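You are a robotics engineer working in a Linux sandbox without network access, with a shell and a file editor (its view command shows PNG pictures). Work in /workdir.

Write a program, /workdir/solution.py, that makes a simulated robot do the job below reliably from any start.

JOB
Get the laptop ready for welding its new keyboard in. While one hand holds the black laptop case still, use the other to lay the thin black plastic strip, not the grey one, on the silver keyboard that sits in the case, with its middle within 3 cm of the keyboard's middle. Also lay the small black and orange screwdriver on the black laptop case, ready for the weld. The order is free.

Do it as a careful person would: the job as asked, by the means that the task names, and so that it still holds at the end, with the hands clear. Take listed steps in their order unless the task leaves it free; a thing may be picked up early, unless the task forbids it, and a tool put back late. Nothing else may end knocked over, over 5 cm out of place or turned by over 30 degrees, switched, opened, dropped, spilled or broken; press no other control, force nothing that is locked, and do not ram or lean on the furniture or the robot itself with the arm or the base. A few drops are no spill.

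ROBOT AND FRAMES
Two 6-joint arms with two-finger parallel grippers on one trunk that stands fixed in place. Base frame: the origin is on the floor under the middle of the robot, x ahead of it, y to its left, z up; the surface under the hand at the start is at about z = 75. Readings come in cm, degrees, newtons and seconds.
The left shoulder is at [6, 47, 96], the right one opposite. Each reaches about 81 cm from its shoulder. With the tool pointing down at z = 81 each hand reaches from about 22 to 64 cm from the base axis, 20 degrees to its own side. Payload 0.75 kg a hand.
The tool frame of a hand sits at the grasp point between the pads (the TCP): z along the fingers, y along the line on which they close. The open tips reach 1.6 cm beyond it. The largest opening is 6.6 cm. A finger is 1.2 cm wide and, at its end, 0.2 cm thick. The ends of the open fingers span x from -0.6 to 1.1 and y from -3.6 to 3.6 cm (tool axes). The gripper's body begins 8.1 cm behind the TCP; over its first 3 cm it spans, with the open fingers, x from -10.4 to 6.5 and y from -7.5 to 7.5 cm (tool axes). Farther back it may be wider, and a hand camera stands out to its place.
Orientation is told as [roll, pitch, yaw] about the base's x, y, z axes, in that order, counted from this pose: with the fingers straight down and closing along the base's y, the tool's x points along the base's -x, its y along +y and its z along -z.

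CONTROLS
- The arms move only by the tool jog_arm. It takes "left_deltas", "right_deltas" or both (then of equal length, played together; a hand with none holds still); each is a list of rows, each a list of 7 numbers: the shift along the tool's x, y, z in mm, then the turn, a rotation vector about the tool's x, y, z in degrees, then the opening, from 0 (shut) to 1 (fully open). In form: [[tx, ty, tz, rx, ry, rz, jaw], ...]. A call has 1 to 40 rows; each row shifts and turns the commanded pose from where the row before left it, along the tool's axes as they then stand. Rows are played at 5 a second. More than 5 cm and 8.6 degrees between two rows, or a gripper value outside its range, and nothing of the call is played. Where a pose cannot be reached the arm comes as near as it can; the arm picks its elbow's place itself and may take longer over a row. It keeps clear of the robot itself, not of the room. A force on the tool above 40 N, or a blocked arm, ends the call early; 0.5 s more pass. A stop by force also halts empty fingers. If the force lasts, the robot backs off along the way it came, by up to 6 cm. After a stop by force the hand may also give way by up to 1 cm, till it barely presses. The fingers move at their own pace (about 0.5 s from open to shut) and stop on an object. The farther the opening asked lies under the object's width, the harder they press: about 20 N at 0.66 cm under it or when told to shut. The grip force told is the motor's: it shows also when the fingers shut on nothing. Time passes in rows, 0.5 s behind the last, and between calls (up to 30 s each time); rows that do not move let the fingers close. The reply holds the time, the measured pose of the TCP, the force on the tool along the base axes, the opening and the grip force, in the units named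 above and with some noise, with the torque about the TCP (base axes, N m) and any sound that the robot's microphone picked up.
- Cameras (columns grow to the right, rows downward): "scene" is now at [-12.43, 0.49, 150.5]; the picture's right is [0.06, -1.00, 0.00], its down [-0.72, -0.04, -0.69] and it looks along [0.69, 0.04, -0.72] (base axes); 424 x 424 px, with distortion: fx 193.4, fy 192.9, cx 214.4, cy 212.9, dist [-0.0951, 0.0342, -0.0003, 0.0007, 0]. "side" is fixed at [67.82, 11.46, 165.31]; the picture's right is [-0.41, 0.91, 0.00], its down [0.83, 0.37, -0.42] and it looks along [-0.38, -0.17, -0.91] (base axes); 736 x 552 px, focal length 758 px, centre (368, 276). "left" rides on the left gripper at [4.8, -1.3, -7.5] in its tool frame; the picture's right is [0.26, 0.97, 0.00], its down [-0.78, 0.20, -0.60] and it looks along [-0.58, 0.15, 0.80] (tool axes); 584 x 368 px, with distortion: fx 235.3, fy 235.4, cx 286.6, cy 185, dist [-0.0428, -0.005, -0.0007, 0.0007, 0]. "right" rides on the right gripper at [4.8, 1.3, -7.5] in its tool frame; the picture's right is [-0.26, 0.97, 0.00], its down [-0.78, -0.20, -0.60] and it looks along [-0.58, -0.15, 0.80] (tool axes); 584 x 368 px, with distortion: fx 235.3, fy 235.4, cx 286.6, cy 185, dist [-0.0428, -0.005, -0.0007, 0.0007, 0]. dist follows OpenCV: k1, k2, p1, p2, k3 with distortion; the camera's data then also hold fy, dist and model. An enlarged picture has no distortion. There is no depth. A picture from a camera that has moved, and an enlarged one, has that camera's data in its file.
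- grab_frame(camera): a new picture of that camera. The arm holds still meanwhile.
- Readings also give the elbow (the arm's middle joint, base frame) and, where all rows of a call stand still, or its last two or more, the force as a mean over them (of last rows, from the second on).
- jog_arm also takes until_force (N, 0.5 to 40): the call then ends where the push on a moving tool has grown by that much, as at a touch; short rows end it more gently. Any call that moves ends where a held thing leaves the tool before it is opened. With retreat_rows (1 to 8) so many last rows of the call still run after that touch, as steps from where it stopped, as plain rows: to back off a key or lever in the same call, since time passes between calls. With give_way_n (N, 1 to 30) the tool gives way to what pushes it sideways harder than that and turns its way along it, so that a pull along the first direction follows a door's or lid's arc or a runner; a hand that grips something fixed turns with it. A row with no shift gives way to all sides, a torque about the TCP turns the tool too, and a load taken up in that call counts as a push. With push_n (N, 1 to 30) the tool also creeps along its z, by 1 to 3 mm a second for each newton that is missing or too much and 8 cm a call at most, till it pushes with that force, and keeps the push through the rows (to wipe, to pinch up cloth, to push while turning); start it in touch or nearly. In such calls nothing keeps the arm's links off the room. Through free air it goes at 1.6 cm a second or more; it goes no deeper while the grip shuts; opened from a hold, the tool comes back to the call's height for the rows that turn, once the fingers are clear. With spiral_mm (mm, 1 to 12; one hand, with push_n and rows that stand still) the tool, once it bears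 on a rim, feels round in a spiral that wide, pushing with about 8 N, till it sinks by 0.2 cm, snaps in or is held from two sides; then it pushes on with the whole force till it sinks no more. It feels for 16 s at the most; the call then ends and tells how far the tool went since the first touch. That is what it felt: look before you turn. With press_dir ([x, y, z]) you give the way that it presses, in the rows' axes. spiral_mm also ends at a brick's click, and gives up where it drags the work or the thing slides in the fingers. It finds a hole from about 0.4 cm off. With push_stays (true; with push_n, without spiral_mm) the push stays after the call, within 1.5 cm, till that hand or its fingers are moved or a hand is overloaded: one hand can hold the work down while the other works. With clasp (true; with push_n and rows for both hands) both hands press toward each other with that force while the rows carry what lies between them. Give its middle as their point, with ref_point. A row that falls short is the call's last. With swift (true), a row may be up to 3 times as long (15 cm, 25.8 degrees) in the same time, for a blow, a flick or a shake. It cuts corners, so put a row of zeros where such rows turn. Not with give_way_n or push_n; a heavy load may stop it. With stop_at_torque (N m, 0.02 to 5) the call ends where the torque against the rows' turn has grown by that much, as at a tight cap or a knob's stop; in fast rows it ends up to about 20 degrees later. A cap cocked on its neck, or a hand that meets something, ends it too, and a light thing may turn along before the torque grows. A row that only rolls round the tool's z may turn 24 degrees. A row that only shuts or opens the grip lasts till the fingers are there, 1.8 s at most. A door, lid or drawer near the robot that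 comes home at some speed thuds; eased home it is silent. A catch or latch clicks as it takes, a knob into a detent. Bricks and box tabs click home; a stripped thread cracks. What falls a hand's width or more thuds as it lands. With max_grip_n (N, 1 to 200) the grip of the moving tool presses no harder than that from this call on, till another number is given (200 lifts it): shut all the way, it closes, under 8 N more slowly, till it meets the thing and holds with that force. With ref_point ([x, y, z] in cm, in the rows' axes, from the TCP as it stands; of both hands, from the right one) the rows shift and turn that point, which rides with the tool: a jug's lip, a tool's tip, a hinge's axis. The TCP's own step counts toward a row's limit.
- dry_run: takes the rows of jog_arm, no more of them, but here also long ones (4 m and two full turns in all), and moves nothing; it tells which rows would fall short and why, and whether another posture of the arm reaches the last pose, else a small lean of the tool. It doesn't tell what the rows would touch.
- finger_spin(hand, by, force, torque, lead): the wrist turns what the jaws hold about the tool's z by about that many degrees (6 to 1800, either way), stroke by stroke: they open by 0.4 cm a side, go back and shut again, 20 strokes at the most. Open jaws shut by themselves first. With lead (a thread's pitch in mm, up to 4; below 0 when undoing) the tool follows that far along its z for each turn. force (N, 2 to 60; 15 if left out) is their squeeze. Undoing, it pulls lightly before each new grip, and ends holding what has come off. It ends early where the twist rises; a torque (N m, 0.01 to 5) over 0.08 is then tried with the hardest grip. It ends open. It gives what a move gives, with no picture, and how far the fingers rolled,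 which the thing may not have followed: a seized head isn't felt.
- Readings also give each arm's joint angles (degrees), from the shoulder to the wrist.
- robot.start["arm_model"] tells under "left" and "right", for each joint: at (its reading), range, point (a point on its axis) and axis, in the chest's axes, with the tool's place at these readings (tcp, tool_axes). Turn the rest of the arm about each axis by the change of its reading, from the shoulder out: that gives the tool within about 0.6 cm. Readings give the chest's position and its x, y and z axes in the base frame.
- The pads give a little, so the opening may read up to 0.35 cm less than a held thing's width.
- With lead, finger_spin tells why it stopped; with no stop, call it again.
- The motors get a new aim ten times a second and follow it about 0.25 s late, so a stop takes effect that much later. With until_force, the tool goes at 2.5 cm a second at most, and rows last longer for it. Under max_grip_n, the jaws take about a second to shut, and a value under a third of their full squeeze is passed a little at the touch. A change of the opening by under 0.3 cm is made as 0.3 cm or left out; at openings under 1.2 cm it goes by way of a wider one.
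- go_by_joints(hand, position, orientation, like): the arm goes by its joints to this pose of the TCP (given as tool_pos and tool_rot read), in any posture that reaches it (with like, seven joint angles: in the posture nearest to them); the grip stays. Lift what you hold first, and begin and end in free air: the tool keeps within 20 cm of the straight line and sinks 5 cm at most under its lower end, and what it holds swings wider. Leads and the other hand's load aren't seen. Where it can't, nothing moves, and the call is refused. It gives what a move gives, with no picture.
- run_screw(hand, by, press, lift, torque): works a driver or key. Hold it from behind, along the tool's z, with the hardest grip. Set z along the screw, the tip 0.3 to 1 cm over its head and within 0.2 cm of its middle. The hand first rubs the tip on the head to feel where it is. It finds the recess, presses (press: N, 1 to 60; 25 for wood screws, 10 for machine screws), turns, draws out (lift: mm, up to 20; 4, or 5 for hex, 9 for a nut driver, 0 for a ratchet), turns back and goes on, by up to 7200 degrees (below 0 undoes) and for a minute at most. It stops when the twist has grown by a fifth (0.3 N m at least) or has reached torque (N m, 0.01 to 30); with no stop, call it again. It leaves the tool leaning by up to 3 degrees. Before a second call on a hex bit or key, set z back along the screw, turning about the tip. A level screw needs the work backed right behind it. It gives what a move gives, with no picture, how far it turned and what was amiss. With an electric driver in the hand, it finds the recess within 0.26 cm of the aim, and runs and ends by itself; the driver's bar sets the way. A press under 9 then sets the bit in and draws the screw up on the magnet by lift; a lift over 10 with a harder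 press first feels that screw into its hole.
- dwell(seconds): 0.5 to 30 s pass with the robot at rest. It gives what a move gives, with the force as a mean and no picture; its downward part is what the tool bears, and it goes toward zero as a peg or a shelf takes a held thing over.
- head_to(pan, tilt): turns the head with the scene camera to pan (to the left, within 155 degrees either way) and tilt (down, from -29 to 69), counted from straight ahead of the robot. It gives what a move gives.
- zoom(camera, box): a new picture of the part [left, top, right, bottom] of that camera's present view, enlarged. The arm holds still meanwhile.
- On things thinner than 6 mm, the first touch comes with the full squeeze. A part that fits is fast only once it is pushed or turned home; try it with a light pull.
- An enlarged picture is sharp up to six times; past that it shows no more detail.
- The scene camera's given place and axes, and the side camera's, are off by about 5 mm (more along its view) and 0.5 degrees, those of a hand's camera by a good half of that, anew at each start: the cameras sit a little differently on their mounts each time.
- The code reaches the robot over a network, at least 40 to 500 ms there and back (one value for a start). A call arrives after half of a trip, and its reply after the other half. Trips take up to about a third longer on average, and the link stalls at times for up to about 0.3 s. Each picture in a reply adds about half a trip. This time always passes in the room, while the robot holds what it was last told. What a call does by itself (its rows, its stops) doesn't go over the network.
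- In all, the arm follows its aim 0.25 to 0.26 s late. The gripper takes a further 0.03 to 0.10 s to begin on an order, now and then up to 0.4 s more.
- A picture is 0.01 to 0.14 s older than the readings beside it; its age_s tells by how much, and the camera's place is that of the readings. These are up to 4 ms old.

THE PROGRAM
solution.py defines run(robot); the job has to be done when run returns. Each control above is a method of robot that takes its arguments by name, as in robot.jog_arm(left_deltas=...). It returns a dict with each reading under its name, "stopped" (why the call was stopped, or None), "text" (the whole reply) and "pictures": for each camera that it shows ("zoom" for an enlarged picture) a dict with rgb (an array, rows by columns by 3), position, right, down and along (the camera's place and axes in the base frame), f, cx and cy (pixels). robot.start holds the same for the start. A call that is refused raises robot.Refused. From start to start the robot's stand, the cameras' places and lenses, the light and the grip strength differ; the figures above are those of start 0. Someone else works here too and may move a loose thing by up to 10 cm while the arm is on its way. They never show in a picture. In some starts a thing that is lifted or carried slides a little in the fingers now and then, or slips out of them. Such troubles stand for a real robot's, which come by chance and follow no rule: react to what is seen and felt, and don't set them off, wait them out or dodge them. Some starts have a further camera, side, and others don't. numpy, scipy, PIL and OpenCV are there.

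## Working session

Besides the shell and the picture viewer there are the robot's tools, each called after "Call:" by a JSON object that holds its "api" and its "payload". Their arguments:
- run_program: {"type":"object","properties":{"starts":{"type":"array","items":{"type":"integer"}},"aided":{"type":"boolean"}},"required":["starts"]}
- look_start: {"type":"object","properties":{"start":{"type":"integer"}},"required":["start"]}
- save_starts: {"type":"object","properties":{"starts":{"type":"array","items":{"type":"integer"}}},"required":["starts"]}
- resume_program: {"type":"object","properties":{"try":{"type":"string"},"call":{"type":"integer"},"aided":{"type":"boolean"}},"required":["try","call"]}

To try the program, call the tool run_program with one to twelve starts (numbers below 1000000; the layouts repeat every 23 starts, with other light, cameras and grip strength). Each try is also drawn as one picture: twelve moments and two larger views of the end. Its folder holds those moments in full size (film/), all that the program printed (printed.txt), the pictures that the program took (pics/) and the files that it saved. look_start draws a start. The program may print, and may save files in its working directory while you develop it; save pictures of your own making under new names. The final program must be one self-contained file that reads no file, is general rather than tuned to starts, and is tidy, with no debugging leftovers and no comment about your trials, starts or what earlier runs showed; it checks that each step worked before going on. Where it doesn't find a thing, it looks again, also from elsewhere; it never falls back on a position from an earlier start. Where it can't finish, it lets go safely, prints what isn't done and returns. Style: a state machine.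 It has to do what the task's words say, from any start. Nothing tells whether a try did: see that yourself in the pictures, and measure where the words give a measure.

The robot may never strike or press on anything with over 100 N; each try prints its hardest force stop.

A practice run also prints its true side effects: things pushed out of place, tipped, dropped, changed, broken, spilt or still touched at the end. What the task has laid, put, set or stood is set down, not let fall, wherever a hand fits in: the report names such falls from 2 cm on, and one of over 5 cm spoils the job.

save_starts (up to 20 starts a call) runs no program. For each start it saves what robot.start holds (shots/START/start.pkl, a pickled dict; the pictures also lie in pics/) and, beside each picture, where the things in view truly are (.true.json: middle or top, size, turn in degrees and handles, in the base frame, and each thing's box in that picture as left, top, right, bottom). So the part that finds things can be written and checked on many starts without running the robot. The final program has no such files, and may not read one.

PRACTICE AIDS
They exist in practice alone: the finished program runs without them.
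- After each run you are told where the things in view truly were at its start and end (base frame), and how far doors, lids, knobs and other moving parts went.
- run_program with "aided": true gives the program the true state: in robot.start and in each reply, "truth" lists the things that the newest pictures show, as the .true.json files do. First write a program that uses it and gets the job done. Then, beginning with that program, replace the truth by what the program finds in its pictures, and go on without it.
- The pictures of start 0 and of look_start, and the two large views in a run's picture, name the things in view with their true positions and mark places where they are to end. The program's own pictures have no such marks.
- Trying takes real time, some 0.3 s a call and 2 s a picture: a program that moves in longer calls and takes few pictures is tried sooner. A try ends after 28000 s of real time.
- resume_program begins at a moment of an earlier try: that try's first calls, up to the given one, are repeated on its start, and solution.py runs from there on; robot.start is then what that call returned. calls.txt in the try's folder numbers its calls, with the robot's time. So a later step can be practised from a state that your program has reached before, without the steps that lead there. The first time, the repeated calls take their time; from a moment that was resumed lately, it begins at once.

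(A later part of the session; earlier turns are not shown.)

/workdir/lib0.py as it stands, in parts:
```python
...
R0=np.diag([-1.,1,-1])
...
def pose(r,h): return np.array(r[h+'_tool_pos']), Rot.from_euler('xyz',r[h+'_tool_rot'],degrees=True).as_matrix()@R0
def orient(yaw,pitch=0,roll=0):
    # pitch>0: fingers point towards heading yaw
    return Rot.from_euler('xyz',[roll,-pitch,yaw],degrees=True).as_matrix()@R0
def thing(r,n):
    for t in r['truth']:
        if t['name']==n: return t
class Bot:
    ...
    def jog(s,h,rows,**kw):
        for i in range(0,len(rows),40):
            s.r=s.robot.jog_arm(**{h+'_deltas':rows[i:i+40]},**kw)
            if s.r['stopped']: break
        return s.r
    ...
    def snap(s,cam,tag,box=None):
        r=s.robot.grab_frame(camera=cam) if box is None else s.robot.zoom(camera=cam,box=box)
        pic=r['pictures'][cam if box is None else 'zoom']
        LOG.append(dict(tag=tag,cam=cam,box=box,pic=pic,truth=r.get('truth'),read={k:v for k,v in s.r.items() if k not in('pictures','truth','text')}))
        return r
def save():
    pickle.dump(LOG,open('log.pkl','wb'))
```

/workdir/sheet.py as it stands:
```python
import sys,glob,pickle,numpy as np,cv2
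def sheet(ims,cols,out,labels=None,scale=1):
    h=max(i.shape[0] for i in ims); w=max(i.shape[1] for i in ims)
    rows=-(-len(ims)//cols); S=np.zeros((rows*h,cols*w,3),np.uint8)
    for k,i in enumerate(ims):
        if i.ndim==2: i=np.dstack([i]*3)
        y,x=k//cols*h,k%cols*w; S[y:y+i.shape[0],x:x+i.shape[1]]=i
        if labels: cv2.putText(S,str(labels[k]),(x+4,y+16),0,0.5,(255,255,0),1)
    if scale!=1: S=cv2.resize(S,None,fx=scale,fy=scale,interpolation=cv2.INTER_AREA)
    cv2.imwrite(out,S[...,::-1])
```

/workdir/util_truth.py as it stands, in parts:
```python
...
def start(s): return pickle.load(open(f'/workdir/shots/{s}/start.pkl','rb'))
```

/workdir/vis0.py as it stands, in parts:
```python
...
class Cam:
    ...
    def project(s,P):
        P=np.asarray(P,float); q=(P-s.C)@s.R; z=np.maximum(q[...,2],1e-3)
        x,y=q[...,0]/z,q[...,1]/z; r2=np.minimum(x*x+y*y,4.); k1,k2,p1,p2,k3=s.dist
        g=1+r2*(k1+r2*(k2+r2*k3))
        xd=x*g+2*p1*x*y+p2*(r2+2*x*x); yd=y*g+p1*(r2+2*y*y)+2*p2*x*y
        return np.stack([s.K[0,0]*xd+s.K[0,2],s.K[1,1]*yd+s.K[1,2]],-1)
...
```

```bash
cd /workdir; cut -c1-150 runs/007_start0/out.txt | sed -e 's/ mF=None//' -e 's/ None$//' -e 's/, / /g' -e 's/  */ /g' -e 's/ q=.*//' ; python3 -c "
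from sheet import *
L=pickle.load(open('runs/007_start0/log.pkl','rb'))
M=[l for l in L if l['tag'] in ('hold','touch','lift','set','sd_pre','sd_at','sd_grip','sd_over')]
sheet([cv2.resize(l['pic']['rgb'],None,fx=min(1,372/l['pic']['rgb'].shape[0]),fy=min(1,372/l['pic']['rgb'].shape[0]),interpolation=cv2.INTER_AREA) for l in M],3,'v/a.png',[l['tag'] for l in M],0.9)
"
```

```text
move t=1.8 left p=[35.17 28.04 95.85] rot=[0.5 0.5 29.5] F=[12.6 -8.9 1.8] w=6.61 g=0.0
move t=4.0 right p=[31.63 -4.59 86.54] rot=[12.5 -8.3 0.1] F=[2.2 1.2 5.4] w=0.0 g=15.6
move t=5.3 right p=[31.26 -5.04 79.07] rot=[12.3 -8.3 0.0] F=[2.3 2.9 5.2] w=0.0 g=15.7
move t=6.3 right p=[31.12 -5.12 78.86] rot=[12.1 -8.1 -0.1] F=[-3.6 -8.3 3.7] w=0.0 g=16.2
 d [31.03 -5.22 78.45] dz -0.41 rot [-0.4 0.2 -0.1] F [-6.6 -13.3 4.6] [59.3 33.4 0.0 98.3 -1.1 34.4 59.4]
 d [31.11 -5. 78.19] dz -0.26 rot [-0.3 0.3 -0.1] F [-6.4 -10.5 4.4] [59.3 34.0 0.0 97.7 -1.0 34.4 59.4]
 d [31.22 -4.89 77.97] dz -0.22 rot [0. 0. 0.] F [-3.6 -5.0 6.1] [59.3 34.4 0.0 97.7 -1.1 33.6 59.3]
 d [31.29 -4.79 77.82] dz -0.15 rot [ 0.2 -0.2 0. ] F [-0.5 -2.2 6.1] [59.3 34.6 0.0 97.7 -1.2 33.1 59.3]
 d [31.18 -4.93 77.57] dz -0.25 rot [ 0.4 -0.3 0.1] F [2.1 3.1 4.7] [59.3 34.6 0.0 98.3 -1.2 32.3 59.3]
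 d [31.1 -5.11 77.19] dz -0.38 rot [-0. 0. 0.1] F [-0.9 -1.7 6.2] [59.3 35.0 0.0 98.4 -1.2 32.3 59.3]
 d [31.11 -5.11 77.17] dz -0.02 rot [-0. 0. 0.1] F [-7.0 -9.9 11.0] [59.3 35.0 0.0 98.3 -1.2 32.3 59.2]
 d [31.16 -5.02 77.2 ] dz 0.03 rot [ 0. -0.1 0.3] F [-11.6 -18.2 16.1] [59.3 35.2 0.0 98.2 -1.1 32.3 59.0]
 d [31.18 -5.01 77.17] dz -0.03 rot [0.1 0.1 0. ] F [-10.1 -15.7 21.5] [59.2 35.2 0.0 98.1 -0.8 32.3 59.0]
push t=16.9 right p=[31.18 -5.0 77.2] rot=[12.1 -7.8 -0.1] F=[-6.2 -9.4 8.5] mF=[-7.64 -11.11 10.36] w=0.0 g=15.6
move t=20.1 left p=[47.98 15.09 88.09] rot=[-0.6 24.8 73.4] F=[-15.9 9.0 0.7] w=3.01 g=0.0
move t=21.7 left p=[52.62 6.72 80.95] rot=[-0.2 25.3 74.6] F=[-25.0 15.7 1.2] w=3.01 g=0.0
E [-1.37 -0.89 2.41] [0.24 0.49 0.09]
move t=23.2 left p=[52.57 7.3 78.73] rot=[1.4 24.0 72.3] F=[-27.5 17.0 3.3] w=3.01 g=0.1
move t=24.2 left p=[52.6 7.54 78.48] rot=[1.4 23.9 72.0] F=[11.8 -7.4 2.6] w=3.01 g=0.1
 TRUTH black plastic strip ([52.2 6.9 75.7] -106.0 0)
 d [52.64 7.54 78.4 ] dz -0.08 rot [-0. -0.2 -0.2] F [9.4 -6.4 3.1] [32.8 64.9 0.0 38.0 24.5 73.5 98.0]
 d [52.62 7.57 78.15] dz -0.25 rot [-0. -0.3 -0.2] F [9.5 -6.1 2.8] [32.7 64.8 0.0 38.6 24.5 72.9 97.7]
 d [52.53 7.66 77.73] dz -0.42 rot [0.2 0.2 0. ] F [-22.8 15.0 3.3] [32.7 65.3 0.0 38.5 24.6 73.1 98.1]
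 d [52.63 7.55 77.54] dz -0.19 rot [ 0. -0.1 0.4] F [-9.0 5.9 4.3] [32.7 65.4 0.0 38.6 24.7 72.4 98.1]
 d [52.56 7.59 77.36] dz -0.18 rot [-0.2 -0. 0.2] F [8.1 -5.4 2.9] [32.7 65.4 0.0 39.0 24.9 72.0 97.7]
 d [52.48 7.63 76.82] dz -0.54 rot [ 0.1 0.4 -0.1] F [-27.4 17.3 4.3] [32.7 66.3 0.0 38.2 24.9 72.5 97.5]
 d [52.56 7.57 76.8 ] dz -0.02 rot [-0.1 0.2 -0.1] F [-19.8 12.7 6.2] [32.7 66.6 0.0 37.7 25.0 72.6 97.4]
 d [52.68 7.44 76.75] dz -0.05 rot [-0.7 -0.1 -0. ] F [13.1 -7.0 8.4] [32.6 66.5 0.0 38.2 25.4 71.6 96.9]
 d [52.68 7.44 76.74] dz -0.01 rot [-0.5 -0.1 0.3] F [0.7 0.5 10.2] [32.7 66.5 0.0 38.2 25.3 71.6 97.4]
 TRUTH black plastic strip ([52.2 6.9 75.7] -106.0 0)
grip t=36.3 left p=[52.32 7.36 76.73] rot=[1.7 23.8 72.0] F=[-25.4 15.6 12.0] mF=[-9.89 6.02 11.26] w=1.71 g=10.0
 TRUTH black plastic strip ([52.1 6.9 75.7] -106.0 0)
move t=39.1 left p=[52.17 7.76 76.85] rot=[2.3 23.2 72.3] F=[18.1 -14.6 -8.7] w=1.71 g=9.3
move t=41.0 left p=[52.16 7.78 79.31] rot=[2.5 23.3 72.7] F=[6.7 -4.3 -6.9] w=1.68 g=8.8
 TRUTH black plastic strip ([52.0 7.4 78.3] -106.0 1)
move t=44.0 left p=[40.93 4.89 80.75] rot=[0.8 23.9 71.9] F=[16.4 -14.0 -5.0] w=1.68 g=9.6
move t=45.0 left p=[40.39 4.86 80.35] rot=[0.8 23.8 72.0] F=[16.2 -14.8 -5.3] w=1.68 g=9.1
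 TRUTH black plastic strip ([40.2 4.4 79.4] -106.0 1)
hold t=45.0 right p=[31.31 -4.88 77.17] rot=[12.3 -7.9 -0.2] F=[-3.3 -3.6 10.4] w=0.0 g=16.1
 d [40.24 4.78 80.41] dz 0.06 rot [-0.2 -0.2 0.1] F [0.4 -2.3 -4.2] [42.9 43.1 0.0 77.3 28.2 53.4 99.0]
 d [40.47 4.97 80.46] dz 0.05 rot [-0.3 -0.2 -0. ] F [-8.0 5.5 -2.2] [42.6 43.1 0.0 77.3 28.3 53.5 98.6]
 d [40.62 4.95 80.65] dz 0.19 rot [-0.3 -0.2 0.5] F [-13.1 11.8 1.2] [42.5 43.1 0.0 76.9 28.1 53.9 99.2]
 d [40.56 4.83 80.73] dz 0.08 rot [-0.3 -0.3 0.2] F [-10.2 9.0 2.5] [42.7 43.1 0.0 76.7 28.0 53.9 99.2]
 d [40.42 4.85 80.6 ] dz -0.13 rot [-0.1 -0. -0.1] F [-12.7 12.4 2.6] [42.8 43.2 0.0 76.7 27.8 54.1 99.1]
 d [40.42 4.87 80.48] dz -0.12 rot [ 0. -0.1 -0.2] F [-7.0 7.3 3.4] [42.8 43.4 0.0 76.6 27.8 54.1 99.0]
 d [40.42 4.85 80.35] dz -0.13 rot [-0. -0.2 -0.4] F [-3.1 2.9 4.2] [42.8 43.5 0.0 76.6 27.9 54.0 98.7]
 d [40.47 4.77 80.16] dz -0.19 rot [-0.2 -0.2 -0. ] F [-0.2 1.7 4.2] [42.8 43.8 0.0 76.6 28.2 53.6 98.7]
 d [40.43 4.79 79.8 ] dz -0.36 rot [-0.1 0.2 0.1] F [0.8 -1.2 4.5] [42.7 44.2 0.0 76.6 28.4 53.4 98.7]
 d [40.44 4.84 79.57] dz -0.23 rot [-0.1 0.1 -0.1] F [3.5 -4.3 4.8] [42.7 44.3 0.0 76.8 28.4 53.1 98.4]
 d [40.44 4.95 79.26] dz -0.31 rot [-0.1 -0. -0. ] F [3.8 -4.4 4.7] [42.7 44.5 0.0 77.0 28.5 52.8 98.0]
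 d [40.48 5.08 78.92] dz -0.34 rot [0.4 0. 0.3] F [-0.1 0.6 5.3] [42.7 44.8 0.0 77.1 28.1 52.5 98.5]
 d [40.54 4.96 78.59] dz -0.33 rot [-0. -0.2 0.3] F [2.9 -1.7 4.9] [42.7 45.2 0.0 77.1 28.6 51.8 98.0]
 d [40.36 5.04 78. ] dz -0.59 rot [0.2 0.2 0. ] F [-9.6 8.6 3.0] [42.7 45.9 0.0 77.1 28.8 51.8 97.5]
 d [40.27 5. 77.58] dz -0.42 rot [ 0.2 0.5 -0.3] F [-12.6 11.6 4.1] [42.7 46.5 0.0 76.9 29.1 51.8 97.0]
 d [40.39 4.76 77.39] dz -0.19 rot [-0.3 0.1 -0.1] F [-7.9 7.9 5.0] [42.8 46.8 0.0 76.9 29.6 50.9 96.7]
 d [40.41 4.89 77.17] dz -0.22 rot [ 0.1 0. -0.4] F [-10.7 10.7 4.6] [42.8 47.0 0.0 76.8 29.2 50.9 96.6]
 d [40.63 4.76 77.08] dz -0.09 rot [-0.2 -0.5 0.1] F [-2.9 4.3 7.3] [42.8 47.1 0.0 76.8 29.3 50.1 96.7]
 d [40.7 4.68 77.09] dz 0.01 rot [-0.6 -0.6 0.5] F [-0.5 0.0 6.7] [42.7 47.1 0.0 76.9 29.6 49.8 96.7]
 d [40.66 4.73 77.09] dz 0.00 rot [-0.5 -0.3 0.4] F [-4.5 3.4 7.5] [42.7 47.1 0.0 76.9 29.8 50.0 96.7]
 TRUTH black plastic strip ([40.5 4.3 76.1] -106.0 1)
open t=67.6 left p=[40.72 4.81 77.06] rot=[0.9 24.2 72.5] F=[0.5 -0.4 6.6] mF=[0.08 0.85 6.42] w=2.9 g=0.2
move t=70.0 left p=[39.73 5.49 82.07] rot=[4.7 22.3 73.0] F=[-1.9 1.6 -7.3] w=2.97 g=0.0
 TRUTH black plastic strip ([39.9 4.4 75.9] -104.0 0)
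hold t=70.0 right p=[31.37 -4.79 77.18] rot=[12.4 -8.0 -0.3] F=[-1.3 -1.1 10.3] w=0.0 g=15.9
move t=73.5 right p=[31.1 -5.54 86.57] rot=[9.8 -6.5 0.1] F=[-0.8 0.7 -9.6] w=0.0 g=15.8
move t=76.1 left p=[35.35 27.64 96.67] rot=[-1.5 0.2 30.2] F=[11.5 -7.4 0.6] w=2.97 g=0.0
move t=79.9 right p=[54.49 -15.35 90.91] rot=[-7.2 27.0 -95.6] F=[-21.7 -9.5 -1.8] w=5.25 g=0.1
move t=81.4 right p=[59.35 -13.53 85.81] rot=[-6.9 26.3 -95.9] F=[-17.1 -8.4 5.6] w=5.25 g=0.0
move t=82.4 right p=[59.39 -13.51 85.86] rot=[-6.7 26.3 -95.9] F=[-3.2 -1.8 8.5] w=5.25 g=0.0
E [-0.47 -1.78 1.03] [0.3 0.3 0.17]
move t=84.1 right p=[59.26 -13.58 84.45] rot=[-7.5 25.9 -96.2] F=[2.5 0.1 3.4] w=5.25 g=0.0
move t=85.2 right p=[59.24 -13.59 83.91] rot=[-7.8 25.8 -96.6] F=[-20.5 -9.1 3.6] w=5.25 g=0.0
 TRUTH small screwdriver ([61.2 -9.4 76.7] 84.0 4)
move t=86.7 right p=[59.54 -13.47 84.33] rot=[-6.6 26.3 -96.0] F=[-24.1 -11.6 7.6] w=5.25 g=0.1
move t=87.8 right p=[59.26 -13.59 82.29] rot=[-8.0 25.7 -96.9] F=[-22.4 -8.6 3.6] w=5.25 g=0.0
move t=88.8 right p=[59.52 -13.46 83.01] rot=[-7.0 26.2 -96.3] F=[-32.7 -12.7 5.7] w=5.25 g=0.0
 TRUTH small screwdriver ([61.2 -9.4 76.7] 84.0 4)
grip t=90.8 right p=[59.38 -13.51 82.45] rot=[-7.7 26.0 -97.0] F=[-1.8 -1.5 6.6] mF=[-14.71 -6.19 6.44] w=0.0 g=15.2
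 TRUTH small screwdriver ([61.2 -9.4 76.7] 84.0 4)
move t=92.6 right p=[59.28 -13.57 82.07] rot=[-8.0 25.8 -97.1] F=[2.6 1.0 5.9] w=0.0 g=15.6
move t=93.8 right p=[59.32 -13.59 81.92] rot=[-7.9 25.8 -96.9] F=[-26.8 -12.3 4.4] w=0.0 g=15.6
 TRUTH small screwdriver ([61.2 -9.4 76.7] 84.0 4)
move t=97.8 right p=[45.88 0.48 77.88] rot=[-12.0 23.0 -98.9] F=[-0.8 -1.1 -6.0] w=0.0 g=16.0
move t=99.2 right p=[46.24 1.3 80.98] rot=[-9.9 25.3 -98.0] F=[23.0 20.4 -6.8] w=0.0 g=15.9
move t=102.2 right p=[31.02 1.45 80.44] rot=[-9.0 25.2 -91.5] F=[11.8 16.9 -7.7] w=0.0 g=15.3
move t=103.2 right p=[30.79 1.43 80.4] rot=[-9.6 25.5 -91.7] F=[10.5 14.9 -8.2] w=0.0 g=15.4
 TRUTH small screwdriver ([61.2 -9.4 76.7] 84.0 4)
 d [30.81 1.23 80.41] dz 0.01 rot [ 0. -0. 0.1] F [-0.4 -1.3 -5.7] [54.8 40.0 0.0 84.4 32.6 44.4 123.0]
 d [31. 1.45 80.68] dz 0.27 rot [ 0.4 -0.2 0.1] F [-6.7 -6.7 -2.0] [54.7 40.0 0.0 83.9 32.7 44.4 122.8]
 d [31.06 1.44 80.71] dz 0.03 rot [ 0.5 -0.3 0.2] F [-0.2 0.2 -0.8] [54.7 40.0 0.0 83.9 32.7 44.5 122.6]
 d [30.97 1.4 80.74] dz 0.03 rot [ 0.3 -0. 0.3] F [1.6 3.3 0.6] [54.7 40.0 0.0 83.8 32.6 45.0 122.8]
 d [31.01 1.32 80.71] dz -0.03 rot [ 0. -0. -0.] F [2.4 1.2 1.7] [54.7 40.0 0.0 83.8 32.3 45.0 123.3]
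 d [31.04 1.36 80.69] dz -0.02 rot [ 0.1 -0.1 -0.2] F [3.3 3.3 4.1] [54.7 40.0 0.0 83.8 32.3 44.7 123.3]
 d [31.04 1.33 80.59] dz -0.10 rot [ 0.2 -0.2 -0.2] F [3.4 2.9 4.5] [54.7 40.0 0.0 84.1 32.5 44.4 123.1]
 d [30.9 1.34 80.39] dz -0.20 rot [ 0.3 0.1 -0.2] F [2.5 1.7 5.2] [54.7 40.1 0.0 84.3 33.0 44.1 122.8]
 d [30.83 1.2 80.01] dz -0.38 rot [-0.2 -0. 0.2] F [-1.5 -1.4 4.5] [54.8 40.5 0.0 84.4 32.6 44.1 122.7]
 d [30.69 1.17 79.52] dz -0.49 rot [-0.5 0.1 0.1] F [-2.9 -5.9 5.3] [54.9 41.0 0.0 84.4 32.6 43.9 122.8]
 d [30.64 1.25 79.16] dz -0.36 rot [-0.3 0.2 0.1] F [-6.6 -9.3 5.0] [55.0 41.4 0.0 84.4 33.0 43.5 122.5]
 d [30.93 1.45 78.94] dz -0.22 rot [ 0.2 -0.2 -0.1] F [-3.1 -3.8 5.5] [54.9 41.9 0.0 84.1 33.6 42.7 121.7]
 d [31.04 1.23 78.49] dz -0.45 rot [-0.1 0.1 -0.1] F [-9.1 -10.6 4.8] [54.6 42.4 0.0 84.1 33.8 42.8 121.2]
 d [31. 1.25 78.31] dz -0.18 rot [-0. 0.3 0. ] F [-6.3 -8.1 5.3] [54.6 42.7 0.0 84.1 34.0 42.8 121.1]
 d [31.11 1.42 78.2 ] dz -0.11 rot [ 0.3 -0.3 -0.1] F [-0.6 -1.0 5.2] [54.7 42.8 0.0 84.0 34.2 42.0 120.6]
 d [30.94 1.4 78. ] dz -0.20 rot [ 0.3 -0.1 -0.1] F [2.9 2.1 5.4] [54.8 43.0 0.0 84.2 34.6 41.8 120.4]
 d [30.87 1.26 77.55] dz -0.45 rot [-0. 0.2 -0.1] F [-4.0 -4.3 4.5] [54.8 43.4 0.0 84.3 34.5 41.8 120.5]
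 d [30.78 1.19 77.17] dz -0.38 rot [-0.4 0.1 0.3] F [-3.2 -8.9 4.9] [54.8 43.8 0.0 84.3 34.5 41.7 120.1]
 d [30.78 1.32 77.1 ] dz -0.07 rot [-0. 0.2 -0.1] F [-4.8 -8.8 9.7] [54.9 44.0 0.0 84.2 34.9 41.3 120.1]
 d [30.82 1.39 77.11] dz 0.01 rot [ 0.2 0.1 -0.1] F [-5.4 -11.3 13.0] [54.8 44.0 0.0 84.2 35.2 41.1 119.7]
 d [30.88 1.49 77.08] dz -0.03 rot [ 0.4 -0.3 0.1] F [-9.8 -16.7 14.5] [54.9 44.1 0.0 84.2 35.2 40.7 119.4]
 TRUTH small screwdriver ([61.2 -9.4 76.7] 84.0 4)
open t=127.6 right p=[30.29 1.89 77.42] rot=[-9.7 25.8 -91.1] F=[-3.9 -1.3 3.4] mF=[-3.69 -1.24 3.04] w=3.88 g=0.1
move t=130.3 right p=[30.59 0.73 83.84] rot=[-11.4 22.6 -92.9] F=[-1.0 0.8 -9.7] w=3.99 g=0.1
 TRUTH small screwdriver ([61.2 -9.4 76.7] 84.0 4)
move t=134.3 right p=[30.24 -27.31 96.83] rot=[1.8 -0.6 -0.4] F=[9.4 9.1 -0.5] w=3.99 g=0.1
 TRUTH small screwdriver ([61.2 -9.4 76.7] 84.0 4)
```

View /workdir/v/a.png

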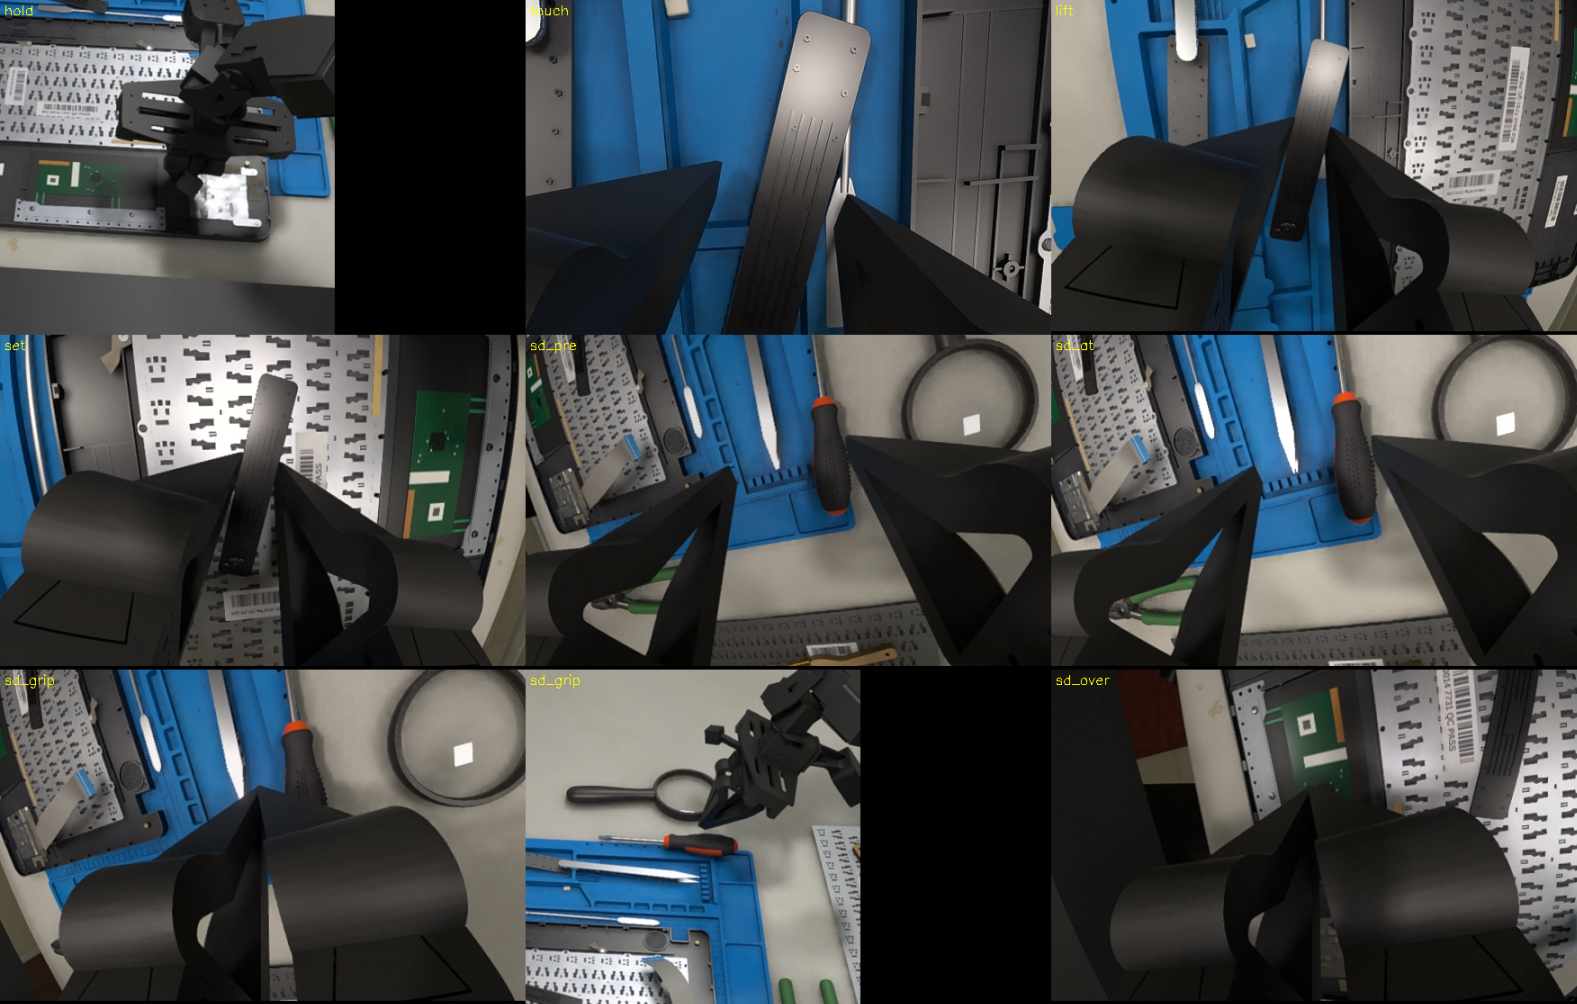

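```bash
cd /workdir; cat > kin0.py <<'E'
class Kin:
    def __init__(s,start,h):
        m=start['arm_model'][h]; use=[i for i,a in enumerate(m['axis']) if np.any(a)]; s.use=use
        A=np.array(start['chest axes']).T; o=np.array(start['chest position'])
        s.q0=np.array(m['at'])[use]; s.rng=np.array(m['range'])[use]
        s.pt=np.array(m['point'])[use]@A.T+o; s.ax=np.array(m['axis'])[use]@A.T; s.ax/=np.linalg.norm(s.ax,axis=1,keepdims=True)
        s.p0=A@m['tcp']+o; s.R0=Rot.from_matrix(A@np.array(m['tool_axes']).T).as_matrix()
    def fk(s,q):
        R=np.eye(3); t=np.zeros(3); P=[];A=[]
        for i in range(6):
            P.append(R@s.pt[i]+t); A.append(R@s.ax[i])
            Q=cv2.Rodrigues(s.ax[i]*np.radians(q[i]-s.q0[i]))[0]
            t=t+R@(s.pt[i]-Q@s.pt[i]); R=R@Q
        p=R@s.p0+t; P=np.array(P);A=np.array(A)
        J=np.vstack([np.cross(A,p-P).T*np.pi/180,A.T])
        return p,R@s.R0,J,P
    def ik(s,p,R,q):
        q=np.array(q,float)
        for i in range(60):
            a,Ra,J,_=s.fk(q); e=np.r_[p-a,Rot.from_matrix(R@Ra.T).as_rotvec(degrees=True)]
            if np.abs(e).max()<1e-3: return q
            d=np.linalg.solve(J.T@J+1e-5*np.eye(6),J.T@e); q+=d*min(1,15/np.abs(d).max())
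        return None
E
cat > exp.py <<'E'
import sys
MOV=[]
class Bot2(Bot):
    def __init__(s,robot):
        super().__init__(robot); s.cmd={h:pose(robot.start,h) for h in ('left','right')}
    def to(s,h,p1,R1,step=3.,astep=7.,tag=''):
        p,R=s.cmd[h]; p1=np.array(p1,float); rv=Rot.from_matrix(R.T@R1).as_rotvec(degrees=True)
        n=int(max(1,np.ceil(np.linalg.norm(p1-p)/step),np.ceil(np.linalg.norm(rv)/astep)))
        out=[]; dR=Rot.from_rotvec(rv/n,degrees=True).as_matrix()
        for i in range(n):
            out.append([*map(float,R.T@(p1-p)/n*10),*map(float,rv/n),s.jaw[h]]); R=R@dR
        before=s.r; s.jog(h,out); s.cmd[h]=(p1,R1); s.rec(h,before,tag)
    def rec(s,h,before,tag):
        f=lambda r:{k:v for k,v in r.items() if k not in('pictures',)}
        MOV.append(dict(h=h,cmd=s.cmd[h],before=f(before),after=f(s.r),tag=tag))
    def gbj(s,h,p,R):
        before=s.r
        s.r=s.robot.go_by_joints(hand=h,position=[float(x) for x in p],orientation=[float(x) for x in Rot.from_matrix(R@R0).as_euler('xyz',degrees=True)])
        s.cmd[h]=(np.array(p,float),R); s.rec(h,before,'gbj')
def zoom_at(b,cam,P,half,tag):
    c=Cam(b.robot.start['pictures'][cam]); u=c.project(np.array(P,float)); h,w=c.rgb.shape[:2]
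    hx=half; hy=half*h/w
    u=np.clip(u,[hx,hy],[w-hx,h-hy])
    return b.snap(cam,tag,[int(u[0]-hx),int(u[1]-hy),int(u[0]+hx),int(u[1]+hy)])
def run(robot):
    sys.stdout=open('out.txt','w')
    b=Bot2(robot)
    b.to('left',[28,34,97],orient(0)); b.to('right',[28,-32,97],orient(0))
    r=zoom_at(b,'scene',[43,2,75.6],70,'wide')
    zoom_at(b,'scene',[50,12,75.6],36,'tile'); r2=zoom_at(b,'scene',[50,-10,75.6],36,'tile')
    g=lambda n:np.array((thing(r,n) or thing(r2,n) or thing(robot.start,n))['centre'])
    st,kb,sd=g('black plastic strip'),g('new laptop keyboard'),g('small screwdriver')
    b.jaw['left']=0.45; b.jaw['right']=0.75
    R=orient(74,-25)
    b.to('left',st+[-4,8,12],R); b.snap('left','strip_far')
    b.to('left',st+[0,0.7,7],R); b.snap('left','strip_hover')
    for dz in (6,5,4.5): b.to('left',st+[0,0.7,dz],R,tag='down')
    b.snap('left','strip_near')
    for dz in (5,6,7): b.to('left',st+[0,0.7,dz],R,tag='up')
    b.to('left',kb+[0,0.7,7],R); b.snap('left','kb')
    for dz in (6,5,4.5): b.to('left',kb+[0,0.7,dz],R,tag='down')
    b.to('left',kb+[0,0.7,10],R)
    b.to('left',[28,34,97],orient(0))
    hp=kb+[-8.8,-9,0]
    b.to('right',hp+[0,0,12],orient(0,0,10)); b.snap('right','hold')
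    R=orient(-96,-25,10); hd=sd+[-0.35,-3.3,0.2]
    b.to('right',hd+[-6,-3,12],R); b.snap('right','sd_far')
    b.to('right',hd+[0,0,7],R); b.snap('right','sd_hover')
    b.to('right',hd+[0,0,5],R,tag='down'); b.snap('right','sd_near')
    b.to('right',hd+[-8,-3,12],R)
    b.gbj('right',[28,-32,97],orient(0))
    b.to('right',[28,-32,97],orient(0),tag='aftergbj')
    zoom_at(b,'scene',[43,2,75.6],70,'wide2')
    save(); pickle.dump((MOV,{k:v for k,v in robot.start.items()}),open('mov.pkl','wb')); sys.stdout.flush()
E
cat lib0.py vis0.py kin0.py exp.py > solution.py
```

```text
(no output)
```

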